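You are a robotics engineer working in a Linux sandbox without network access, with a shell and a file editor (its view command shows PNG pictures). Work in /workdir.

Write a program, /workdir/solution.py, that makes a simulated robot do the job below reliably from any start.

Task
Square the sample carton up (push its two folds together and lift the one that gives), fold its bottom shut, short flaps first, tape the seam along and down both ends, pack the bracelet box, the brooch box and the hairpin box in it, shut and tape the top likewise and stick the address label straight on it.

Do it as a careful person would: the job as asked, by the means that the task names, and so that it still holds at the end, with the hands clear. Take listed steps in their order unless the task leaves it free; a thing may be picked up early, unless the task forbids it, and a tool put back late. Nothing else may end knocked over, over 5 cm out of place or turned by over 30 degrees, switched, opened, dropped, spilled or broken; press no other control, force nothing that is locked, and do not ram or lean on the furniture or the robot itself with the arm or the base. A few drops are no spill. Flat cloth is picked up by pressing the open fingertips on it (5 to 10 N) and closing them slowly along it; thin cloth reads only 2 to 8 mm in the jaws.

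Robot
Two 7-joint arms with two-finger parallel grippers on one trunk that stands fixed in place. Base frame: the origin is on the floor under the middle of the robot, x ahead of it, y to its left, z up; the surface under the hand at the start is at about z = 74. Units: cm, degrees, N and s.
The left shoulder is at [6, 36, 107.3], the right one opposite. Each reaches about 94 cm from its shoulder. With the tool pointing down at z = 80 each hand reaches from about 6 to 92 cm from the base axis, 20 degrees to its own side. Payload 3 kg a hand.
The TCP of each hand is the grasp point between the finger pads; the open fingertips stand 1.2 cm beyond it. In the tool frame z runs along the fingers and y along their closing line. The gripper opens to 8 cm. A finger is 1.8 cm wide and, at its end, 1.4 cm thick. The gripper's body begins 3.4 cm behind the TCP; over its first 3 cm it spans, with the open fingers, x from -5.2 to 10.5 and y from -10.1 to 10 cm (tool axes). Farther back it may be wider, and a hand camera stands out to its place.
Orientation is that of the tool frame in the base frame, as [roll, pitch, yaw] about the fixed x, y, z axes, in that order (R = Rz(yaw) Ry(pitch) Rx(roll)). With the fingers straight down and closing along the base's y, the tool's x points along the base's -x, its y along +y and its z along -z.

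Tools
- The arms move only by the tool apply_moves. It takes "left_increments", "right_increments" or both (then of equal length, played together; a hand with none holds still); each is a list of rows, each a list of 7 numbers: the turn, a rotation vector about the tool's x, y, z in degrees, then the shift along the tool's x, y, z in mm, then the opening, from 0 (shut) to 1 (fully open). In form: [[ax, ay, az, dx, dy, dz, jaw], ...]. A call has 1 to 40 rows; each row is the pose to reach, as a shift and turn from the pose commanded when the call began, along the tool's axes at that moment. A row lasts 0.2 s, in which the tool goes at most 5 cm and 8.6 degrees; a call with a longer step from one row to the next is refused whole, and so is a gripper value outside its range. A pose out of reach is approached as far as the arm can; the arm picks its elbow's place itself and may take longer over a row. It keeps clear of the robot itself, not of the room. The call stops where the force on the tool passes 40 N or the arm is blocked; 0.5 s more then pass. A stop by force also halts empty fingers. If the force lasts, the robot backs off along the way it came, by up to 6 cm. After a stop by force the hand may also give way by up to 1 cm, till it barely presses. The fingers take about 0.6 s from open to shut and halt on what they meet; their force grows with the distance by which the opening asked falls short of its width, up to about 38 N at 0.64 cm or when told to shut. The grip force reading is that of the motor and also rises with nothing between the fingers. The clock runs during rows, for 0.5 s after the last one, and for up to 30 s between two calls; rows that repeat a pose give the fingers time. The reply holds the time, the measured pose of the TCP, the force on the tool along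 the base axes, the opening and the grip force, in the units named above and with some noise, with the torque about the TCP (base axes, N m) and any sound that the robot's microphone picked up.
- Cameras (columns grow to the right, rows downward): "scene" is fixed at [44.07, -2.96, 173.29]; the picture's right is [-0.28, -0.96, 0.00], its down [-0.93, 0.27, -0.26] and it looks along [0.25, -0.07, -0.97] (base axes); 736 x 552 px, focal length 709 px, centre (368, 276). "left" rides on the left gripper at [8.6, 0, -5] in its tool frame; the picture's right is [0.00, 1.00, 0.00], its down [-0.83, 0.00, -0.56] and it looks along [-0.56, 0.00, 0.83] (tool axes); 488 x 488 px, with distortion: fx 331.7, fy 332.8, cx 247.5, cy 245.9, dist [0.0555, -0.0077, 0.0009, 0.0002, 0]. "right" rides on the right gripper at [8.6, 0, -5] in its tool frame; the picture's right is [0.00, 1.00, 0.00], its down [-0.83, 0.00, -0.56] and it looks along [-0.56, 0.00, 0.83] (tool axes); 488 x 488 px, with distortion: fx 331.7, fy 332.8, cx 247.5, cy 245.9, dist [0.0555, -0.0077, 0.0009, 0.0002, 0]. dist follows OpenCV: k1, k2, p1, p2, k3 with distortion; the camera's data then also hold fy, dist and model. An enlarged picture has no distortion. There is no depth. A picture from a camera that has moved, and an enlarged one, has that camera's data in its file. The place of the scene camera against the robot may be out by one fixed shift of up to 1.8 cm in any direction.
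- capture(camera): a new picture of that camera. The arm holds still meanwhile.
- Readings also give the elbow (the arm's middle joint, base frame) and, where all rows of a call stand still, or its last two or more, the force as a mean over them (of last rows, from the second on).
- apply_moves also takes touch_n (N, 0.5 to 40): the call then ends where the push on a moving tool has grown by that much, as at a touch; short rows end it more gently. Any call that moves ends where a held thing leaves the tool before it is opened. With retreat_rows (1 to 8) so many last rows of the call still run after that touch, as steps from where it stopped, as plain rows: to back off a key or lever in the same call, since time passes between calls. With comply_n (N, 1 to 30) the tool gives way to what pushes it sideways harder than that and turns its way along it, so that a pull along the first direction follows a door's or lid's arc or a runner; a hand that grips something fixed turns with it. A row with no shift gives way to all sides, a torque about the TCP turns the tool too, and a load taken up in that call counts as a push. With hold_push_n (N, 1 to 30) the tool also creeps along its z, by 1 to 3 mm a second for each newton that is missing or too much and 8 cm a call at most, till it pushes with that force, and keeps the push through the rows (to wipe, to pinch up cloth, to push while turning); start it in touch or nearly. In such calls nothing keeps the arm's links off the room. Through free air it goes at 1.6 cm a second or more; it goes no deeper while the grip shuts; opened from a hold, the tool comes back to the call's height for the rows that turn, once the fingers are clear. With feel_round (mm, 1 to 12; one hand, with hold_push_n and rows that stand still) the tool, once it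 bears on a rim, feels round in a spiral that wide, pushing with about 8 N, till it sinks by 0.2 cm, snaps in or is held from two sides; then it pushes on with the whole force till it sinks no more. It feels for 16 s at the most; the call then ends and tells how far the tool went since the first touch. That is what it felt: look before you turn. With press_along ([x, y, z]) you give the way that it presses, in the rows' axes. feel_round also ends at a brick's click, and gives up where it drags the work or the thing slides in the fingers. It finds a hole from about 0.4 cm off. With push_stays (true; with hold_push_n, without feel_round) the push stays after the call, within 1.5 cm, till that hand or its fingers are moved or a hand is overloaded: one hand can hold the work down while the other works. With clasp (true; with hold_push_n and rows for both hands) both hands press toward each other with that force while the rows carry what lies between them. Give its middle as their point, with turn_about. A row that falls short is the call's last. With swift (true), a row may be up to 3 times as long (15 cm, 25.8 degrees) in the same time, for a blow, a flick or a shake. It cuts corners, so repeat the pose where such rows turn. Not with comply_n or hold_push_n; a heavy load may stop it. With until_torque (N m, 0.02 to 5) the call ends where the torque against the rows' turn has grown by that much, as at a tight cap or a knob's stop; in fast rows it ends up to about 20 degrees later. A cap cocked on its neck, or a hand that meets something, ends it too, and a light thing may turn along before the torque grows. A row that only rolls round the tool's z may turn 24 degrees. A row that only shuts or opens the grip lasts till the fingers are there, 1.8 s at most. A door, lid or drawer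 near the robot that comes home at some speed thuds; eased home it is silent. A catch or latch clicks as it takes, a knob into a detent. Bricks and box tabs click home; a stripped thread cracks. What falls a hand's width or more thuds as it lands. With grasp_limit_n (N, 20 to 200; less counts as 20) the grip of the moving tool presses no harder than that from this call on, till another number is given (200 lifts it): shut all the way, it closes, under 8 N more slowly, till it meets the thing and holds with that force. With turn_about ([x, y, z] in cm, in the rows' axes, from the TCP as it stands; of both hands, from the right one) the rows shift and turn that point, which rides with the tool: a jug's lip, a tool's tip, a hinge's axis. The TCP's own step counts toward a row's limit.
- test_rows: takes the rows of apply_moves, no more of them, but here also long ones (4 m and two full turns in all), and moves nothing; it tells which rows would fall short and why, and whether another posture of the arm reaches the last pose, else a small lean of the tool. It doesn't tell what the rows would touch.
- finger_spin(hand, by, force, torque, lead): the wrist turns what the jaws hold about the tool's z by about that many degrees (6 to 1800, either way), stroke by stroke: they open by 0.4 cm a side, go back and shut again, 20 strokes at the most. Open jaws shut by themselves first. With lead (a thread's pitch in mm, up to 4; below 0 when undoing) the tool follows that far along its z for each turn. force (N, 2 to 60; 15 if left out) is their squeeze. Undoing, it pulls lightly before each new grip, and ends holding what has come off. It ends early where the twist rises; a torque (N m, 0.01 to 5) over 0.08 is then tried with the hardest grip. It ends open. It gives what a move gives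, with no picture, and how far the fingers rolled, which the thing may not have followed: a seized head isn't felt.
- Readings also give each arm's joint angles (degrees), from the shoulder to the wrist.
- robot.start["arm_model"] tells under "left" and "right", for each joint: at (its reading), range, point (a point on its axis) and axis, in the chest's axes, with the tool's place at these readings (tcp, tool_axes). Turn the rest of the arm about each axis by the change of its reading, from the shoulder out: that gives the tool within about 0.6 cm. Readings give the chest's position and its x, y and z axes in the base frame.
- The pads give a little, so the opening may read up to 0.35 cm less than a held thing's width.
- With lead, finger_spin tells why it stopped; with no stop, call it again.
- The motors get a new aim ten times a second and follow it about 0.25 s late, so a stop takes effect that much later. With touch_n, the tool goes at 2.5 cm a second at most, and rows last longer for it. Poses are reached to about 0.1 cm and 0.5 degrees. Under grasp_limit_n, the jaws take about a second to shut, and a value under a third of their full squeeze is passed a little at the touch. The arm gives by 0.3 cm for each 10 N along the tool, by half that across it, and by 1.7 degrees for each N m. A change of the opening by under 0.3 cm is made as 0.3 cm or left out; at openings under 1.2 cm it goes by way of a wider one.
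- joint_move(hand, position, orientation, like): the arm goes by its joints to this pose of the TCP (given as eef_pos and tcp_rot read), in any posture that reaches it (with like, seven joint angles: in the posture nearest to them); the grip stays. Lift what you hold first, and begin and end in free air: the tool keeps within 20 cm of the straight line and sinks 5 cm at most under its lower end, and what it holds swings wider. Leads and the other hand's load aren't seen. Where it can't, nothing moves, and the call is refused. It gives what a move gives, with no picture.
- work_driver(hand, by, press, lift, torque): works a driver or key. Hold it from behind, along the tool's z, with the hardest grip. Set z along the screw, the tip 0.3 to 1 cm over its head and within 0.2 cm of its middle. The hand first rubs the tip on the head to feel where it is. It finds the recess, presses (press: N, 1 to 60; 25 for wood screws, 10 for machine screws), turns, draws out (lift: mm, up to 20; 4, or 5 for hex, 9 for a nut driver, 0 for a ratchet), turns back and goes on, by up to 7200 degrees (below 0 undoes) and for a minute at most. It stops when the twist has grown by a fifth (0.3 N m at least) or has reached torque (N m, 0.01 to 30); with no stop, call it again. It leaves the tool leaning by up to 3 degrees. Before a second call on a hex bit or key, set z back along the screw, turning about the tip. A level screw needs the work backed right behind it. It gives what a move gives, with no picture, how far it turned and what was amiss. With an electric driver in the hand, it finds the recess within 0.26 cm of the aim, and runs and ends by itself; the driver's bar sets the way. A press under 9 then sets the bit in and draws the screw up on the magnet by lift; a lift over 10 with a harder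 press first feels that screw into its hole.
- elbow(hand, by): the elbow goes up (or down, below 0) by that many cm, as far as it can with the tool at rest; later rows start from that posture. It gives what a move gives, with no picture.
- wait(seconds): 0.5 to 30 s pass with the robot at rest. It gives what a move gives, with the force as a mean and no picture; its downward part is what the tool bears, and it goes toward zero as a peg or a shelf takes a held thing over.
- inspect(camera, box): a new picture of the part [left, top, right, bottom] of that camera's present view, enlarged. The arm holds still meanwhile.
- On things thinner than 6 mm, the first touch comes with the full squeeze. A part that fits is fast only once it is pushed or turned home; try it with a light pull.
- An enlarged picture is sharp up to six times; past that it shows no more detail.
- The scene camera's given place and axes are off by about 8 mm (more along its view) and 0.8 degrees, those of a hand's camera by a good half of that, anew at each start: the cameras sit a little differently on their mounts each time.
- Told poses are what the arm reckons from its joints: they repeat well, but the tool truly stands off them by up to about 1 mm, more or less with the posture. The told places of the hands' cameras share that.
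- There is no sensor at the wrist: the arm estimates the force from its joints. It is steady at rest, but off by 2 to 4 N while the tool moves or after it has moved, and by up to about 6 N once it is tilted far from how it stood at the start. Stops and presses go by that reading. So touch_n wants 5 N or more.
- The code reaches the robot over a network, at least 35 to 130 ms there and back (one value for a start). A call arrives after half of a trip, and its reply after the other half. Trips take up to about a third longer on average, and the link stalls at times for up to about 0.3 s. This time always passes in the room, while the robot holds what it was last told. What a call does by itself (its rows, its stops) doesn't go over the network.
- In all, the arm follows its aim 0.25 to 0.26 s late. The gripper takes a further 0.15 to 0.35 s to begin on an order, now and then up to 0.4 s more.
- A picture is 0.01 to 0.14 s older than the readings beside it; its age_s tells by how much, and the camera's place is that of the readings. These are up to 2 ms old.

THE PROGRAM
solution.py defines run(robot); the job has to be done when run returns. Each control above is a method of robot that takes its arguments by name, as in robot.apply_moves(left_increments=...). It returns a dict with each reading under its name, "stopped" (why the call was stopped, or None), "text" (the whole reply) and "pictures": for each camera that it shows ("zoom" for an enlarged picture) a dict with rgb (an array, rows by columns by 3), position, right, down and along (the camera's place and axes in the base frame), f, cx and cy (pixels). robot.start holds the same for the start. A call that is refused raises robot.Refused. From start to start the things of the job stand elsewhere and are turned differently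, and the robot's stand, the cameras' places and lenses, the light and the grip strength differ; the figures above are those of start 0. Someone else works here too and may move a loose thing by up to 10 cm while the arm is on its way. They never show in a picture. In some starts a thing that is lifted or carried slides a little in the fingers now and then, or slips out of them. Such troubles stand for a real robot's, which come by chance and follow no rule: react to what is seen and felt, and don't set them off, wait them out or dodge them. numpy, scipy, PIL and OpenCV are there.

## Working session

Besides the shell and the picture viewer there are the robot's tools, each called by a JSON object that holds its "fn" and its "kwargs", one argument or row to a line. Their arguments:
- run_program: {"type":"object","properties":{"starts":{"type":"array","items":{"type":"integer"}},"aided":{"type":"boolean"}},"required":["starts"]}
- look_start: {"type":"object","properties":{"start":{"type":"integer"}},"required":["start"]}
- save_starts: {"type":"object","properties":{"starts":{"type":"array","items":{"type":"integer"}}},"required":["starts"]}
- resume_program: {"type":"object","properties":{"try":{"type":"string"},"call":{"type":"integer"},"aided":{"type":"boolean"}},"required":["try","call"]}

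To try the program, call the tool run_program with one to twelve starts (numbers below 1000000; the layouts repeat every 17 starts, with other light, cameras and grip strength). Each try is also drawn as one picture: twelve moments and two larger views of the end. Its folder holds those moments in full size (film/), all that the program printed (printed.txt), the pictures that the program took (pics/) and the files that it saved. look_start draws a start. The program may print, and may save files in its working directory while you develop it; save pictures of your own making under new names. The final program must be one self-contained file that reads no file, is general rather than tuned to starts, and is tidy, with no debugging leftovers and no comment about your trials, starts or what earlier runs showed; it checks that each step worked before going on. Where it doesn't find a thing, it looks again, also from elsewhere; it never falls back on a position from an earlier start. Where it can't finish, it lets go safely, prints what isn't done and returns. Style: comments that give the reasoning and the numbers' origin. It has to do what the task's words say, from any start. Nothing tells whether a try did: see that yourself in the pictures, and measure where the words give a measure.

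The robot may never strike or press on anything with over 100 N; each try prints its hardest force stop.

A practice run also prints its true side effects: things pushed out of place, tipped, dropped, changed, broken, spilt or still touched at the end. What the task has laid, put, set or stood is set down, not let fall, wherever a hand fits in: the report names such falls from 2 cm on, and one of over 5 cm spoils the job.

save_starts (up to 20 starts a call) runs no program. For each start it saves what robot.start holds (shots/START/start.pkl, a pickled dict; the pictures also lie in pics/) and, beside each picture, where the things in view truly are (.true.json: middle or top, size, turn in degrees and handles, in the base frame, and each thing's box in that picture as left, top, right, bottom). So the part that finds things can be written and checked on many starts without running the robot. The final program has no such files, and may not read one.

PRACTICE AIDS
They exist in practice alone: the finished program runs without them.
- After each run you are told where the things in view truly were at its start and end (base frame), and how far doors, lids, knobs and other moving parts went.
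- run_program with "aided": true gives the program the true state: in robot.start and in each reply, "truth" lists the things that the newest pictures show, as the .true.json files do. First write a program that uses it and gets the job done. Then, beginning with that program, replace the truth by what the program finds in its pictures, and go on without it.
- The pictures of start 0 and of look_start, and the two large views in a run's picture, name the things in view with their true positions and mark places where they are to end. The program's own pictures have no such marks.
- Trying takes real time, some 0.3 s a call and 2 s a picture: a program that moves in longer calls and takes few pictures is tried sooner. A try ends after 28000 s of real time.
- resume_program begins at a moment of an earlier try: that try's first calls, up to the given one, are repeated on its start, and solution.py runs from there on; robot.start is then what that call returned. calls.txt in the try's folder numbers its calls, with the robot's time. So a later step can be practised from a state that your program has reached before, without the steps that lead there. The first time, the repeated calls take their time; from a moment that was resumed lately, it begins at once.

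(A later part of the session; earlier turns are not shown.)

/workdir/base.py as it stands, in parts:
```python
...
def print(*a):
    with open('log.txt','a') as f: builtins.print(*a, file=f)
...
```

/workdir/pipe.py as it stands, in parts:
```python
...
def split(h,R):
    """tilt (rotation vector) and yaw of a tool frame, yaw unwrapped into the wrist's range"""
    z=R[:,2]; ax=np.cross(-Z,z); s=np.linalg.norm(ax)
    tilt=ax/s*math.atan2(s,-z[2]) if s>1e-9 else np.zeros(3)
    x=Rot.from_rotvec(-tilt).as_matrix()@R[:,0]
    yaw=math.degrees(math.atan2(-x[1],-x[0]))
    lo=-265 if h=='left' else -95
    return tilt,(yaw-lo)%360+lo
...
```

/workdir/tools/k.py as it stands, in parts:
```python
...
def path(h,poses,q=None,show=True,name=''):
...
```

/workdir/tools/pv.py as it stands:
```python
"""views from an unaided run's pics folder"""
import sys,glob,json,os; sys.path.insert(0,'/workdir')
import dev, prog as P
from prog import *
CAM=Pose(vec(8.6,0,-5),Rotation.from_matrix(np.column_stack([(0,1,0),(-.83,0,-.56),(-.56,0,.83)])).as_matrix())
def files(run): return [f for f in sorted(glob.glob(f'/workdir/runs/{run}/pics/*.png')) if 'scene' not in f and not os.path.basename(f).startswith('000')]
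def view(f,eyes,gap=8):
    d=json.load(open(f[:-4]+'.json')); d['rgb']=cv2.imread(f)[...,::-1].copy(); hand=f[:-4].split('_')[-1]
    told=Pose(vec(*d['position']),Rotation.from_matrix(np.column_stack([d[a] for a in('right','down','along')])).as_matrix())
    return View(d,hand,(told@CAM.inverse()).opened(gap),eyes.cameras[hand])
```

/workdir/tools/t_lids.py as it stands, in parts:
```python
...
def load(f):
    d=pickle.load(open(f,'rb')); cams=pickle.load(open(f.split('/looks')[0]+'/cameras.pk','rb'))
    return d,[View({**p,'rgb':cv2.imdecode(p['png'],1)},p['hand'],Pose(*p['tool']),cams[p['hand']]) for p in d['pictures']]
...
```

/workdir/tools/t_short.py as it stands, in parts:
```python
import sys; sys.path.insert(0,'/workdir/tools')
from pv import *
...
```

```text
truly, at the start (base frame, cm): sample carton middle [76.6, -21.5, 74.2], turned -99.0 degrees; bracelet box middle [74.1, -0.4, 75.6], turned -32.0 degrees; sample carton inside top [72.4, -20.9, 81.8], turned -99.0 degrees; brooch box middle [62.7, -3.1, 75.8], turned 94.0 degrees; hairpin box middle [73.9, 14.4, 75.5], turned -169.0 degrees; address label middle [88.4, 9.3, 81.5], turned -98.0 degrees; sample carton back bottom flap middle [65.8, -35.1, 75.1], turned to 0.0 degrees (shut 90.0, open 0.0); sample carton right bottom flap middle [65.6, -38.6, 74.4], turned to -0.0 degrees (shut 90.0, open 0.0); sample carton front bottom flap middle [68.0, -20.2, 74.2], turned to 0.0 degrees (shut 90.0, open 0.0); sample carton left bottom flap middle [69.0, -16.8, 74.8], turned to 0.0 degrees (shut 90.0, open 0.0); sample carton back wall middle [74.3, -36.4, 75.1], turned to 178.0 degrees (shut 90.0, open 0.0); sample carton left wall middle [77.1, -18.1, 74.8], turned to 2.0 degrees (shut 90.0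, open 0.0); sample carton back top flap middle [82.8, -37.7, 75.1], turned to 0.0 degrees (shut 90.0, open 0.0)
truly, at the end (base frame, cm): sample carton middle [61.3, -11.1, 79.0], turned -57.0 degrees; address label middle [58.0, -13.2, 84.0], turned -147.0 degrees; sample carton right top flap middle [59.0, -21.9, 83.4], turned to 90.3 degrees (shut 90.0, open 0.0); sample carton back top flap middle [52.0, -18.0, 83.8], turned to 90.2 degrees (shut 90.0, open 0.0); sample carton back wall middle [48.8, -20.1, 79.0], turned to 92.6 degrees (shut 90.0, open 0.0); sample carton right wall middle [61.2, -25.0, 79.0], turned to 87.4 degrees (shut 90.0, open 0.0); sample carton front top flap middle [58.1, -13.2, 83.8], turned to 90.4 degrees (shut 90.0, open 0.0); sample carton left top flap middle [51.1, -9.3, 82.5], turned to 104.0 degrees (shut 90.0, open 0.0)
truly, parts that move: sample carton back bottom flap turns from 90 (shut) to 0 (open) degrees: 0 at the start, -7.2 to 90.5 on the way, 90 at the end; sample carton right bottom flap turns from 90 (shut) to 0 (open) degrees: -0 at the start, -0.1 to 161.5 on the way, 89.8 at the end; sample carton front bottom flap turns from 90 (shut) to 0 (open) degrees: 0 at the start, -0.4 to 90.3 on the way, 90 at the end; sample carton left bottom flap turns from 90 (shut) to 0 (open) degrees: 0 at the start, 0 to 144.2 on the way, 89.7 at the end; sample carton back wall turns from 90 (shut) to 0 (open) degrees: 178 at the start, 73.2 to 178 on the way, 92.6 at the end; sample carton left wall turns from 90 (shut) to 0 (open) degrees: 2 at the start, 2 to 106.8 on the way, 87.4 at the end; sample carton back top flap turns from 90 (shut) to 0 (open) degrees: 0 at the start, -149.9 to 90.4 on the way, 90.2 at the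 end; sample carton right wall turns from 90 (shut) to 0 (open) degrees: 2 at the start, 2 to 106.8 on the way, 87.4 at the end
The carton is packed, taped and labelled.

start 217: the program ran to its end; ended at 1830 s after 764 calls; force stops 0; side effects: none; picture: runs/129_start217/film.png
truly, at the start (base frame, cm): bracelet box middle [59.8, -7.0, 75.6], turned -177.0 degrees; sample carton inside top [75.7, -24.3, 81.8], turned -157.0 degrees; brooch box middle [45.8, 0.4, 75.8], turned -57.0 degrees; hairpin box middle [83.0, 20.6, 75.5], turned 166.0 degrees; address label middle [78.4, 3.5, 81.5], turned -96.0 degrees; sample carton right bottom flap middle [57.1, -27.8, 74.4], turned to -0.0 degrees (shut 90.0, open 0.0); sample carton back bottom flap middle [60.1, -26.1, 75.1], turned to 0.0 degrees (shut 90.0, open 0.0); sample carton right wall middle [60.3, -35.4, 74.4], turned to 2.0 degrees (shut 90.0, open 0.0); sample carton back wall middle [63.5, -34.0, 75.1], turned to 178.0 degrees (shut 90.0, open 0.0); sample carton right top flap middle [63.6, -43.0, 74.4], turned to -0.0 degrees (shut 90.0, open 0.0); sample carton back top flap middle [66.9, -42.0, 75.1], turned to 0.0 degrees (shut 90.0, open 0.0)
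truly, at the end (base frame, cm): sample carton middle [61.3, -11.0, 79.0], turned -57.0 degrees; address label middle [58.3, -13.6, 84.0], turned -147.0 degrees; sample carton right top flap middle [58.9, -21.7, 83.2], turned to 92.8 degrees (shut 90.0, open 0.0); sample carton back top flap middle [52.0, -17.8, 83.8], turned to 90.3 degrees (shut 90.0, open 0.0); sample carton back wall middle [48.8, -19.9, 79.0], turned to 92.6 degrees (shut 90.0, open 0.0); sample carton right wall middle [61.1, -24.9, 79.0], turned to 87.4 degrees (shut 90.0, open 0.0); sample carton front top flap middle [58.1, -13.1, 83.8], turned to 90.6 degrees (shut 90.0, open 0.0); sample carton left top flap middle [51.1, -9.1, 82.6], turned to 101.9 degrees (shut 90.0, open 0.0)
truly, parts that move: sample carton right bottom flap turns from 90 (shut) to 0 (open) degrees: -0 at the start, -0 to 166.7 on the way, 89.8 at the end; sample carton back bottom flap turns from 90 (shut) to 0 (open) degrees: 0 at the start, -7 to 90.5 on the way, 90 at the end; sample carton right wall turns from 90 (shut) to 0 (open) degrees: 2 at the start, 2 to 107.3 on the way, 87.4 at the end; sample carton back wall turns from 90 (shut) to 0 (open) degrees: 178 at the start, 72.7 to 178 on the way, 92.6 at the end; sample carton right top flap turns from 90 (shut) to 0 (open) degrees: -0 at the start, -0.2 to 151.1 on the way, 92.8 at the end; sample carton back top flap turns from 90 (shut) to 0 (open) degrees: 0 at the start, -150.1 to 90.5 on the way, 90.3 at the end; sample carton front top flap turns from 90 (shut) to 0 (open) degrees: 0 at the start, -138.7 to 90.6 on the way, 90.6 at the end; sample carton left top flap turns from 90 (shut) to 0 (open) degrees: 0 at the start, -0.9 to 169.1 on the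 way, 101.9 at the end
Setback: stopped in row 10 (right hand): the held thing left the tool; the commanded pose is now the measured one
Setback: stopped in row 3 (right hand): the held thing left the tool; the commanded pose is now the measured one
Setback: stopped in row 16 (right hand): the held thing left the tool; the commanded pose is now the measured one
The carton is packed, taped and labelled.
```

```bash
cd /workdir; cp solution.py view/solution_129.py; cmp solution.py runs/129_start205/solution.py && echo same; cat > tools/t_end.py <<'EOF'
"""montage of a batch's end moments and of the last hand-camera views"""
import glob,sys,cv2,numpy as np
ends,last=[],[]
for r in sorted(glob.glob(f'/workdir/runs/{sys.argv[1]}_start*')):
    im=cv2.imread(sorted(glob.glob(r+'/film/11_*.png'))[0])[:,50:-50]
    im=cv2.resize(im,(470,348),interpolation=cv2.INTER_AREA); cv2.putText(im,r[-3:],(5,30),0,.8,(0,0,255),2); ends.append(im)
    two=[cv2.resize(cv2.imread(f)[90:400,100:400],(310,320)) for f in sorted(glob.glob(r+'/pics/*.png'))[-2:]]
    im=np.hstack(two); cv2.putText(im,r[-3:],(5,25),0,.8,(0,0,255),2); last.append(im)
def grid(ims,n):
    ims=ims+[ims[0]*0]*(-len(ims)%n)
    return np.vstack([np.hstack(ims[i:i+n]) for i in range(0,len(ims),n)])
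cv2.imwrite('/workdir/view/end.jpg',grid(ends,4)); cv2.imwrite('/workdir/view/last.jpg',grid(last,3))
EOF
python3 tools/t_end.py 129
```

```text
same
```

View /workdir/view/end.jpg

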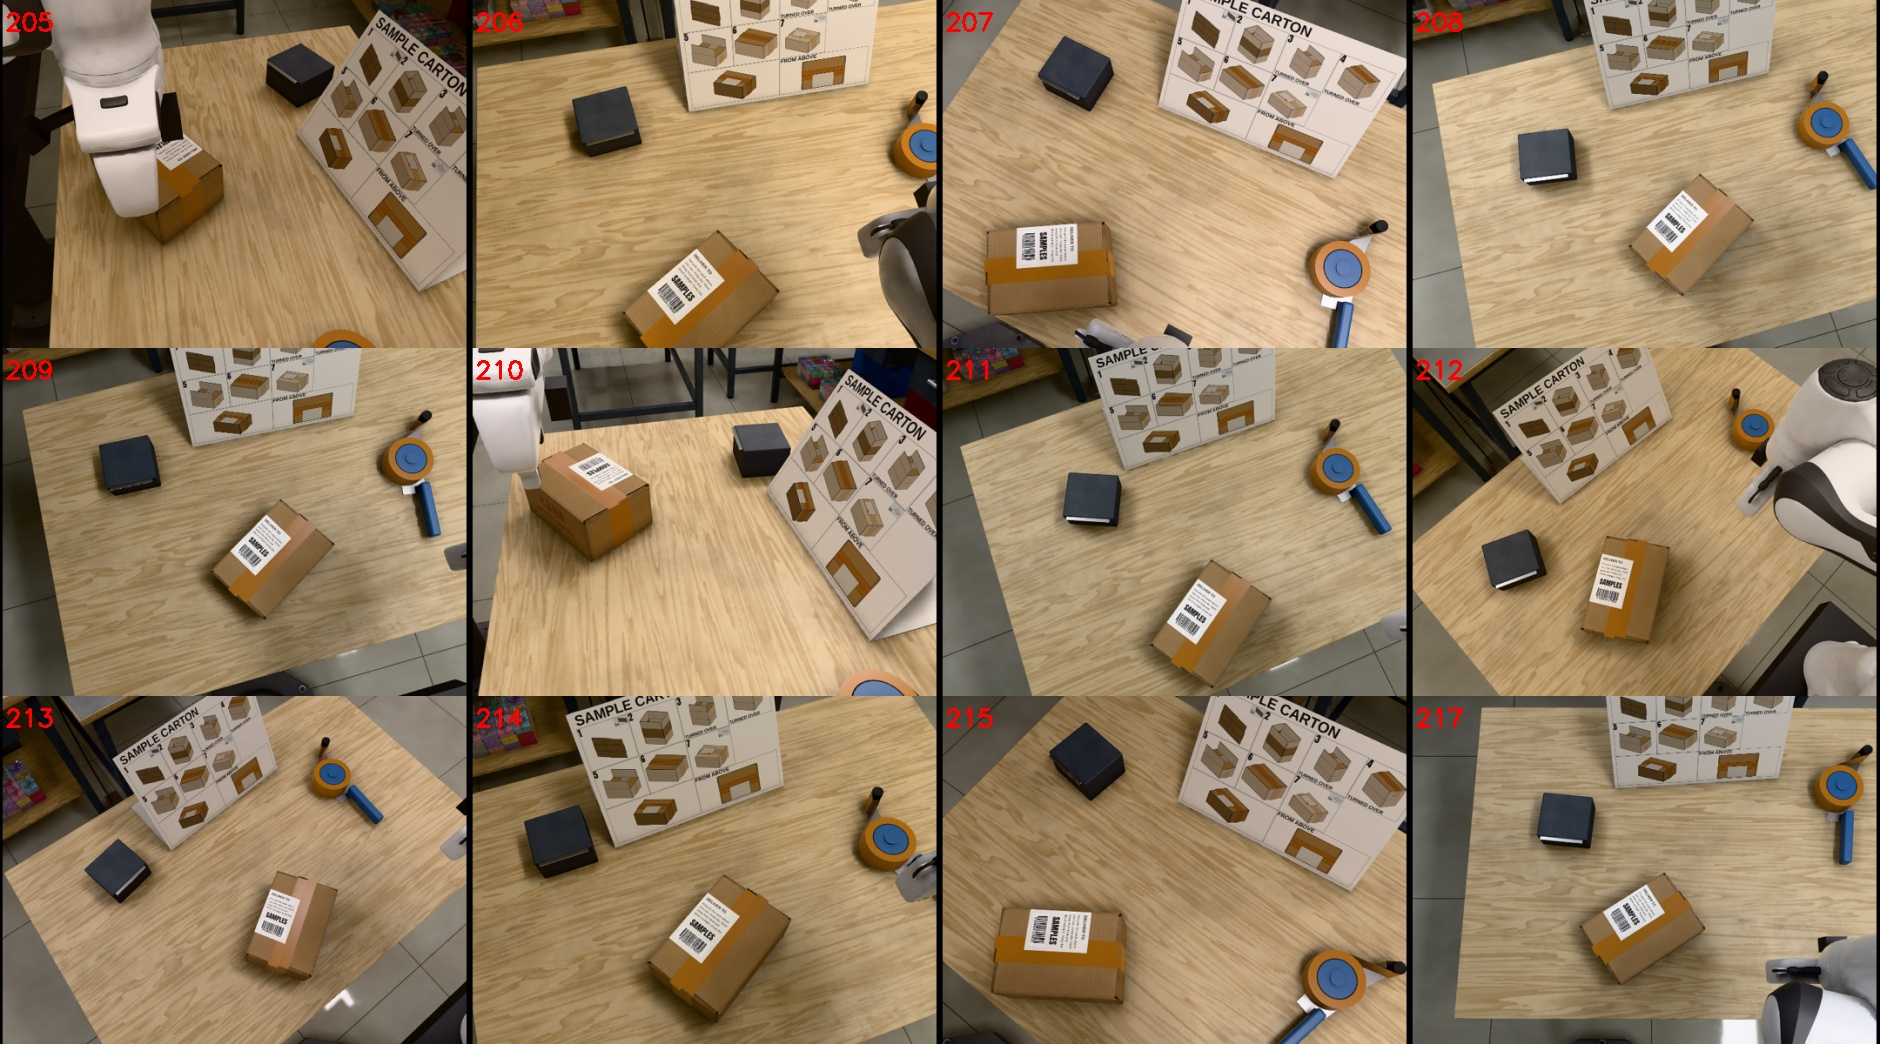

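View /workdir/view/last.jpg

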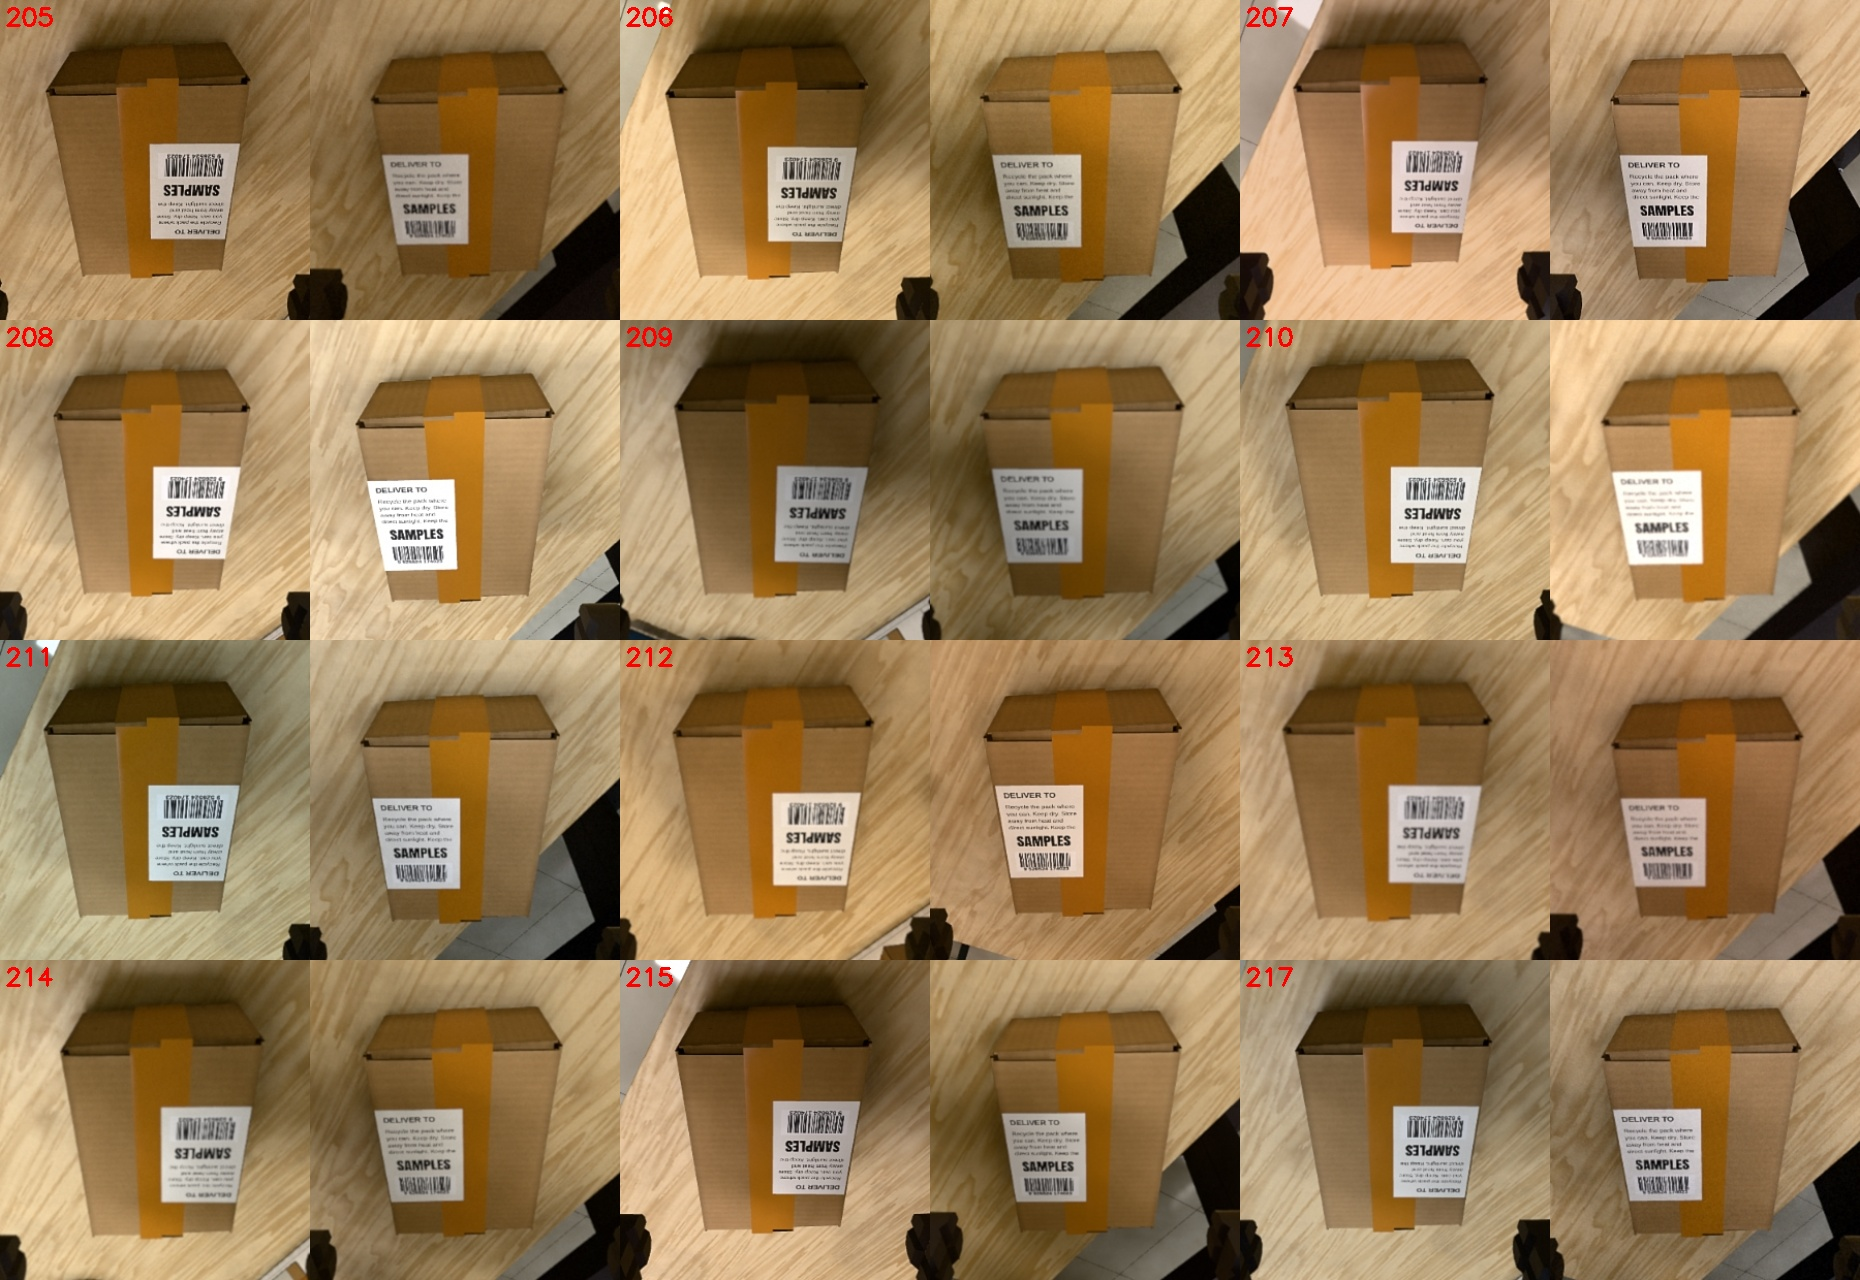

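```bash
cd /workdir; cat > tools/t_in.py <<'EOF'
"""the last view straight into the open carton of each try"""
import sys; sys.path.insert(0,'/workdir/tools')
from pv import *
ims=[]
for r in sorted(glob.glob(f'/workdir/runs/{sys.argv[1]}_start*')):
    fs=[f for f in files(os.path.basename(r)) if 'left' in f and abs((p:=json.load(open(f[:-4]+'.json'))['position'])[2]-105)<.4 and 35<p[0]<66 and -32<p[1]<-8]
    im=cv2.imread(fs[-1])[0:290,90:400].copy() if fs else np.zeros((290,310,3),np.uint8)
    cv2.putText(im,r[-3:],(5,25),0,.8,(0,0,255),2); ims.append(im)
ims+=[ims[0]*0]*(-len(ims)%6)
cv2.imwrite('/workdir/view/in.jpg',np.vstack([np.hstack(ims[i:i+6]) for i in range(0,len(ims),6)]))
EOF
python3 tools/t_in.py 129
```

```text
(no output)
```

View /workdir/view/in.jpg

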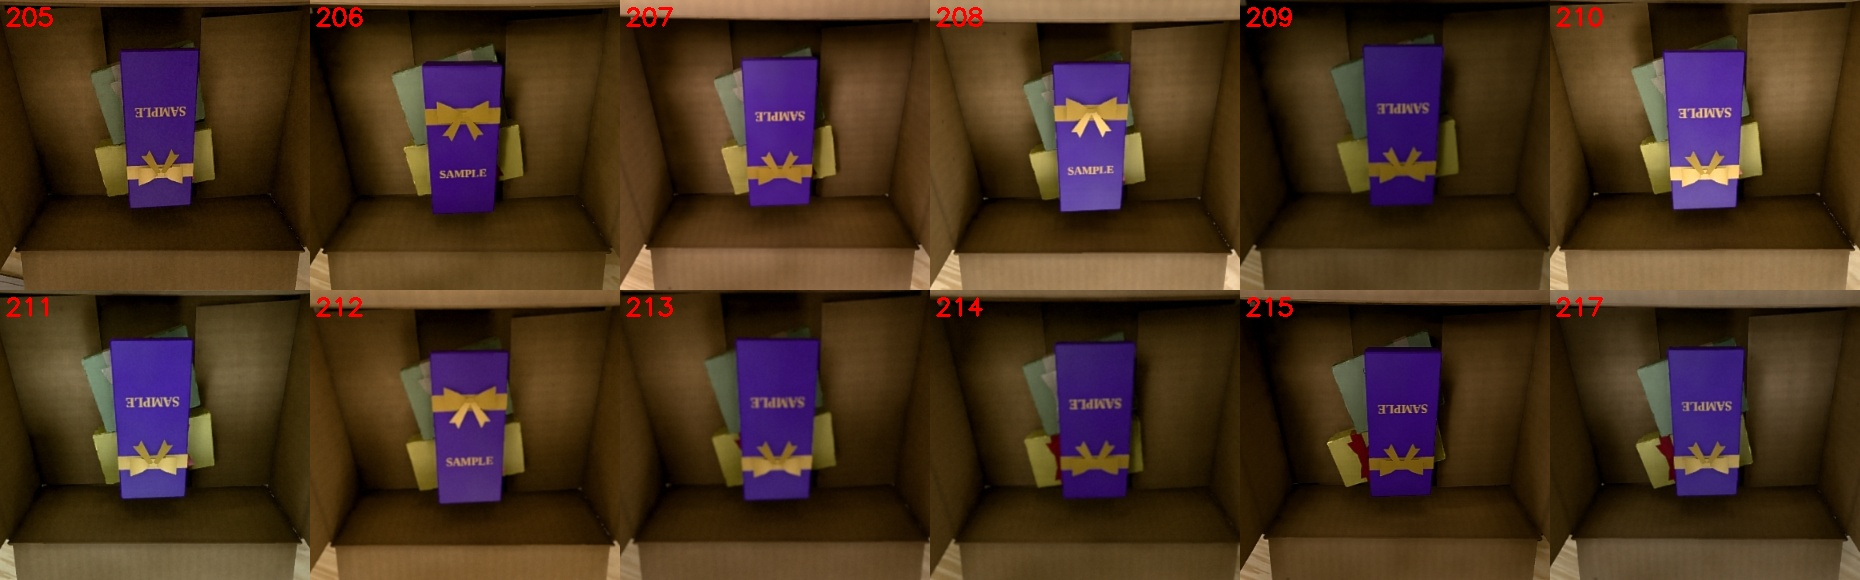

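```bash
cd /workdir; python3 tools/t_held.py 129 127 | grep hairpin | cut -c9-; grep -n "PACKING = " view/solution_127.py
```

```text
127_start181 318_left.png held [-0.08  0.16  0.1 ] e0.67 carton moved 0.29 0.09 -0.0 lands -0.2 2.9
127_start182 335_left.png held [-0.02  0.17  0.02] e0.64 carton moved 0.78 0.12 1.1 lands -1.2 2.7
127_start183 345_left.png held [-0.01  0.19 -0.16] e0.63 carton moved 0.25 0.23 0.6 lands -0.4 2.8
127_start184 293_left.png held [-0.51  1.69 13.7 ] e0.52 carton moved 0.06 0.04 0.0 lands -0.1 2.8
127_start185 314_left.png held [-0.07  0.17 -0.27] e0.67 carton moved 0.20 0.20 -0.1 lands -0.3 2.7
127_start186 418_left.png held [-0.04  0.21 -0.14] e0.72 carton moved 0.32 0.23 0.6 lands -0.3 2.7
127_start187 308_left.png held [-0.01  0.17 -0.76] e0.65 carton moved 0.02 0.20 -0.0 lands -0.0 2.8
127_start188 335_left.png held [-0.51  1.85 13.82] e0.42 carton moved 0.31 0.21 0.1 lands -0.5 2.8
127_start189 468_left.png held [-0.52  1.64 11.54] e0.53 carton moved 0.50 0.21 0.5 lands 0.1 3.0
127_start190 326_left.png held [-0.07  0.21 -0.98] e0.72 carton moved 0.33 0.18 0.5 lands -0.4 2.8
127_start191 305_left.png held [-0.04  0.23 -0.18] e0.64 carton moved 0.26 0.17 0.4 lands -0.4 2.7
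127_start192 327_left.png held [-0.49  1.54 10.22] e0.49 carton moved 0.11 0.23 0.5 lands -0.2 2.7
129_start205 354_left.png held [ 0.01  0.14 -1.84] e0.65 carton moved -0.28 0.03 -0.1 lands 0.2 2.9
129_start206 390_left.png held [ 0.06  0.25 -6.5 ] e0.65 carton moved -0.27 0.17 -0.0 lands 0.0 2.7
129_start207 354_left.png held [ 0.01  0.13 -1.36] e0.68 carton moved -0.30 0.24 0.3 lands 0.1 2.7
129_start208 329_left.png held [-0.04  0.19 -0.08] e0.70 carton moved -0.17 0.15 0.0 lands 0.1 2.8
129_start209 319_left.png held [-0.05  0.2  -0.81] e0.67 carton moved -0.26 0.14 0.4 lands 0.1 2.7
129_start210 446_left.png held [-0.01  0.16 -1.41] e0.72 carton moved -0.17 0.16 0.1 lands 0.1 2.8
129_start211 374_left.png held [-0.57  1.53 11.33] e0.46 carton moved -0.14 0.18 0.1 lands -0.1 2.7
129_start212 327_left.png held [-0.06  0.17 -0.58] e0.73 carton moved -0.28 0.17 0.2 lands 0.2 2.8
129_start213 295_left.png held [-0.1   0.16  0.54] e0.62 carton moved -0.36 0.06 0.3 lands 0.1 2.8
129_start214 299_left.png held [ 0.    0.15 -0.7 ] e0.64 carton moved -0.19 0.08 0.5 lands 0.9 3.0
129_start215 313_left.png held [-0.08  0.22 -1.08] e0.63 carton moved -0.25 0.14 0.4 lands 1.3 2.6
129_start217 576_left.png held [-0.04  0.23 -0.54] e0.59 carton moved -0.37 0.15 0.3 lands 1.0 2.9
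1098:    PACKING = {'brooch': (1.9, -2.0, 80.8, 194), 'hairpin': (-2.9, 2.4, 80.8, 10), 'bracelet': (0, 1.25, 81.0, -90)}
```

```bash
cd /workdir; cat tools/res.sh res.sh 2>/dev/null; wc -l dev.py exp.py; cat dev.py | head -120
```

```text
#!/bin/bash
# res.sh run step [until] [most]: write a resuming solution.py and tell the call
r=$(basename $(ls -d /workdir/runs/$1 | tail -1))
printf "import sys; sys.path.insert(0,'/workdir')\nimport dev\ndef run(robot): dev.drive(robot,state='$r',first=$2,until='$3',most=${4:-1})\n" > /workdir/solution.py
echo $r $(python3 -c "
import sys,pickle; sys.path.insert(0,'/workdir'); import dev
print(pickle.load(open('/workdir/runs/$r/state$2.pk','rb'))['n'])")
  185 dev.py
   53 exp.py
  238 total
"""dev driver: logging, comparison with truth, dumps, resume"""
import sys, pickle, os, traceback, time, builtins
sys.path.insert(0,'/workdir')
src=''.join(open(f'/workdir/src/{f}').read() for f in sorted(os.listdir('/workdir/src')) if f.endswith('.py'))
if not os.path.exists('/workdir/prog.py') or open('/workdir/prog.py').read()!=src: open('/workdir/prog.py','w').write(src)
import prog as P
from prog import *
np.set_printoptions(precision=2, suppress=True, linewidth=150)
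class D: q=[]; live=False; n=0; truth={}; seen={}; step=''; last=None
def log(*a):
    if D.live:
        with open('log.txt','a') as f: builtins.print(*a, file=f)
def fmt(v,n=1): return '['+' '.join(f'{x:.{n}f}' for x in v)+']'
WATCH=('blue tape gun','label feeder','bracelet box','brooch box','hairpin box','sample carton')
def note(rep):
    for t in rep.get('truth') or []:
        k=t['name'].replace('sample carton ',''); old=D.truth.get(k)
        if k in WATCH and old and np.linalg.norm(np.subtract(t['centre'],old['centre']))>1.5: log(f"#  moved {k} {fmt(old['centre'])} y{old['yaw']:.0f} (#{D.seen[k]}) -> {fmt(t['centre'])} y{t['yaw']:.0f} t{t['tilt']}")
        D.truth[k]=t; D.seen[k]=D.n
_call=P.Arms.call
def call(self,control,**kw):
    D.n+=1
    try: rep=_call(self,control,**kw)
    except self.robot.Refused as e: log(f'#{D.n} REFUSED {control}',e); D.n-=1; raise
    if control in ('apply_moves','joint_move','wait','elbow'):
        hs=[h for h in HANDS if h+'_increments' in kw or kw.get('hand')==h] or HANDS
        o=''
        for h in hs:
            o+=f" {h[0].upper()}{fmt(self.pose(h).p)} F{fmt(rep[h+'_ft_force'],0)} w{self.width(h):.1f}"+(f"/{rep[h+'_grip_force']:.0f}" if rep[h+'_grip_force']>3 else '')
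            q=np.array(rep[h+'_joint angles']); lo=np.array([-164,-99,-164,6,-164,-33,-209]); hi=np.array([164,99,164,174,164,179,119])
            if control in ('joint_move','elbow') or np.minimum(q-lo,hi-q).min()<8 or (D.q and h in D.q): o+=' q'+fmt(q,0)+f" el{rep[h+'_elbow'][2]:.0f}"
        extra=[l[:170] for l in rep['text'].split('\n') if not l.startswith(('left_','right_','clock','chest','left joints','right joints','stop','truth'))]
        log(f"#{D.n} {control[0]}{o}",(rep['stopped'] or '')[8:110],*extra)
    note(rep)
    return rep
P.Arms.call=call
def fresh(k): return D.seen.get(k,-9)>=D.n-3
def tpose(t,off=0): return lying_at(t['centre'],t['yaw']+off)
def true_box(name,guess=None): return tpose(D.truth[name+' box'],90)
def true_gun():
    t=D.truth['blue tape gun']; h,c=vec(*t['handles'][0]),vec(*t['centre']); yaw=t['yaw']; best=None
    for pitch in range(-60,61):
        for sg in (1,-1):
            cr=cosd(t['tilt'])/cosd(pitch)
            if abs(cr)>1.002: continue
            R=turned(Z,yaw)@turned(Y,pitch)@turned(X,sg*math.degrees(math.acos(np.clip(cr,-1,1)))); e=np.linalg.norm(h+R@vec(9.3,1.7,0)-c)
            e+=max(0,73.7-min((h+R@p)[2]-r for p,r in ((ROLLER,1.2),(vec(-5.7,0,0),1))))
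            if best is None or e<best[0]: best=e,R
    return Pose(h,best[1])
def rpy(g): return fmt(Rotation.from_matrix(g.R).as_euler('xyz',degrees=True),0)
def true_held(tl):
    t=D.truth['blue tape gun']; h,c=tl.inverse().place([t['handles'][0],t['centre']]); u=unit((c-h)*(1,0,1)); v=-Y
    return Pose((h+c-9.3*u)/2*(1,0,1),np.column_stack([u,v,np.cross(u,v)])).inverse()
def true_label(): return tpose(D.truth['address label'],90)
def true_carton(g):
    t=D.truth['sample carton']; a=direction(t['yaw']); n=np.cross(Z,a)
    sk=[(D.seen[k],v(D.truth[k]['now'])) for k,v in (('left wall',lambda x:x),('right wall',lambda x:x),('back wall',lambda x:180-x)) if k in D.truth]
    sk=max(sk)[1] if sk else 2
    c=level(t['centre'])
    if g.stage=='lying': return replace(g,c=c+7.5*cosd(sk)*a,heading=t['yaw'],skew=sk)
    w='bottom' if g.stage=='bottom up' else 'top'
    names=dict(left='left',right='right',near='front',far='back') if w=='bottom' else dict(left='left',right='right',near='back',far='front')
    fl={s:(D.truth[f'{k} {w} flap']['now'] if fresh(f'{k} {w} flap') else g.flaps[s]) for s,k in names.items()}
    if w=='bottom': c=c+7.5*direction(t['yaw']+sk)+0.18*n
    else: sk=180-sk; c=c-7.5*direction(t['yaw']+sk)-0.18*n
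    return replace(g,c=c,heading=t['yaw'],skew=sk,flaps=fl)
def show(k): return f"{k.stage[:3]} {fmt(k.c[:2])} h{k.heading:.1f} sk{k.skew:.0f} "+' '.join(f'{s[0]}{v:.0f}' for s,v in k.flaps.items() if k.stage!='lying')
def dump(kind,views,**kw):
    if not D.live: return
    ps=[]
    for v in views:
        d=dict(v.data); d['png']=cv2.imencode('.png',d.pop('rgb'))[1]; d.pop('truth',None); ps.append(d)
    os.makedirs('looks',exist_ok=True)
    pickle.dump(dict(kind=kind,step=D.step,pictures=ps,truth={k:v for k,v in D.truth.items() if fresh(k)},**kw),open(f'looks/{D.n:04d}_{kind}.pkl','wb'))
_vi=P.View.__init__
def vi(self,picture,hand,tl,cam): _vi(self,picture,hand,tl,cam); self.data={**picture,'hand':hand,'tool':(tl.p,tl.R,tl.gap)}
P.View.__init__=vi
_acc=P.Eyes.accept
def acc(self,what,found,*a): D.last=found; return _acc(self,what,found,*a)
P.Eyes.accept=acc
def tell(what,p,truth,key,period=360,more=''):
    o=f'e{D.last.edges:.2f} c{D.last.colour:.2f}'; bad=False
    try:
        t=truth(); t=lying_at(t.c,t.heading) if isinstance(t,Carton) else t
        d=(t.R.T@(p.p-t.p))[:2]; a=wrap(p.heading-t.heading,period); bad=fresh(key) and (np.abs(d).max()>0.6 or abs(a)>2.5)
        o=f"err{fmt(d)} {a:.1f} "+o+('' if fresh(key) else ' stale')+(f" tilt{D.truth[key]['tilt']}" if D.truth[key]['tilt'] not in(0,90,180) else '')
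    except KeyError: pass
    log('!!' if bad else '  ',what,o,more)
def guarded(f):
    def g(self,*a,**k):
        try: return f(self,*a,**k)
        except Snag as e:
            if D.step!='stock' or f.__name__ not in('lying_carton','carton','box','gun'): log('!! unseen',e,f'e{D.last.edges:.2f} c{D.last.colour:.2f} #{D.n}' if D.last else '')
            raise
    return g
def T(f):
    try: return f()
    except KeyError: return None
class Eyes2(P.Eyes):
    def calibrate(self,views):
        dump('survey',views); pickle.dump(D.truth,open('looks/survey_truth.pk','wb')); super().calibrate(views); pickle.dump(self.cameras,open('cameras.pk','wb'))
    @guarded
    def gun(self,views,guess=None):
        t=T(true_gun); guess and dump('gun',views,guess=guess,true=t)
        r=super().gun(views,guess); tell(f'gun {fmt(r.p[:2])} {rpy(r)}',r,true_gun,'blue tape gun'); return r
    @guarded
    def fallen_gun(self,views):
        t=T(true_gun); dump('stock',views,guess=None,true=t)
        if t: log('   true gun',fmt(t.p),rpy(t),'' if fresh('blue tape gun') else 'stale')
        r=super().fallen_gun(views); tell(f'gun {fmt(r.p)} {rpy(r)}',r,true_gun,'blue tape gun',more=f's{D.last.score:.0f}'); return r
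    @guarded
    def label(self,views,guess=None):
        if guess: dump('label',views,guess=guess,true=T(true_label))
        r=super().label(views,guess); tell(f'label {fmt(r.p[:2])} {r.heading:.0f}',r,true_label,'address label'); return r
    @guarded
    def box(self,name,views,guess=None,*a):
        if guess: dump('box',views,guess=guess,true=T(lambda:true_box(name)),name=name)
        r=super().box(name,views,guess,*a); tell(f'{name} {fmt(r.p[:2])} {r.heading:.0f}',r,lambda:true_box(name),name+' box',180); return r
    @guarded
    def fallen_box(self,name,views):
```

```bash
cd /workdir; python3 - <<'EOF'
import glob,cv2,numpy as np,os
L=[('129_start215',313),('129_start214',299),('129_start217',576),('128_start196',306),('129_start213',295),('129_start212',327),('129_start207',354),('127_start182',335)]
ims=[]
for r,n in L:
    fs=sorted(glob.glob(f'runs/{r}/pics/*_left.png')); i=[os.path.basename(f)[:3] for f in fs].index('%03d'%n)
    im=cv2.imread(fs[i+1])[20:250,130:360]; im=cv2.resize(np.uint8(255*(im/255.)**.6),None,fx=2,fy=2,interpolation=cv2.INTER_CUBIC); cv2.putText(im,r[-3:],(5,25),0,.8,(0,0,255),2); ims.append(im)
cv2.imwrite('view/m.jpg',np.vstack([np.hstack(ims[:4]),np.hstack(ims[4:])]))
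EOF
ls runs/129_start215/pics/*.png | xargs -n1 basename | awk -F_ '$1>280 && $1<345' | tr '\n' ' '; python3 - <<'EOF'
import glob
fs=[f for f in sorted(glob.glob('/workdir/runs/129_start215/pics/*.png')) if '/000' not in f]
caps=[l.split()[0] for l in open('/workdir/runs/129_start215/calls.txt') if 'capture' in l]
print(len(fs),len(caps),[(f[-13:],c) for f,c in zip(fs,caps) if '/31' in f or '/32' in f])
EOF
sed -n 255,275p runs/129_start215/calls.txt
```

```text
284_left.png 286_left.png 292_left.png 293_right.png 298_left.png 300_right.png 306_left.png 308_left.png 313_left.png 314_right.png 320_left.png 322_right.png 327_left.png 329_left.png 333_left.png 334_right.png 340_left.png 72 72 [('/313_left.png', '266'), ('314_right.png', '267'), ('/320_left.png', '272'), ('322_right.png', '274'), ('/327_left.png', '279'), ('/329_left.png', '281')]
255 585.1 s apply_moves
256 588.1 s joint_move
257 589.0 s apply_moves
258 591.2 s apply_moves
259 591.2 s capture
260 593.1 s apply_moves
261 593.1 s capture
262 597.5 s apply_moves
263 600.2 s apply_moves
264 608.9 s apply_moves
265 612.9 s apply_moves
266 612.9 s capture
267 613.0 s capture
268 615.4 s apply_moves
269 617.9 s apply_moves
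270 620.0 s apply_moves
271 622.4 s apply_moves
272 622.4 s capture
273 623.3 s joint_move
274 623.3 s capture
275 624.6 s apply_moves
```

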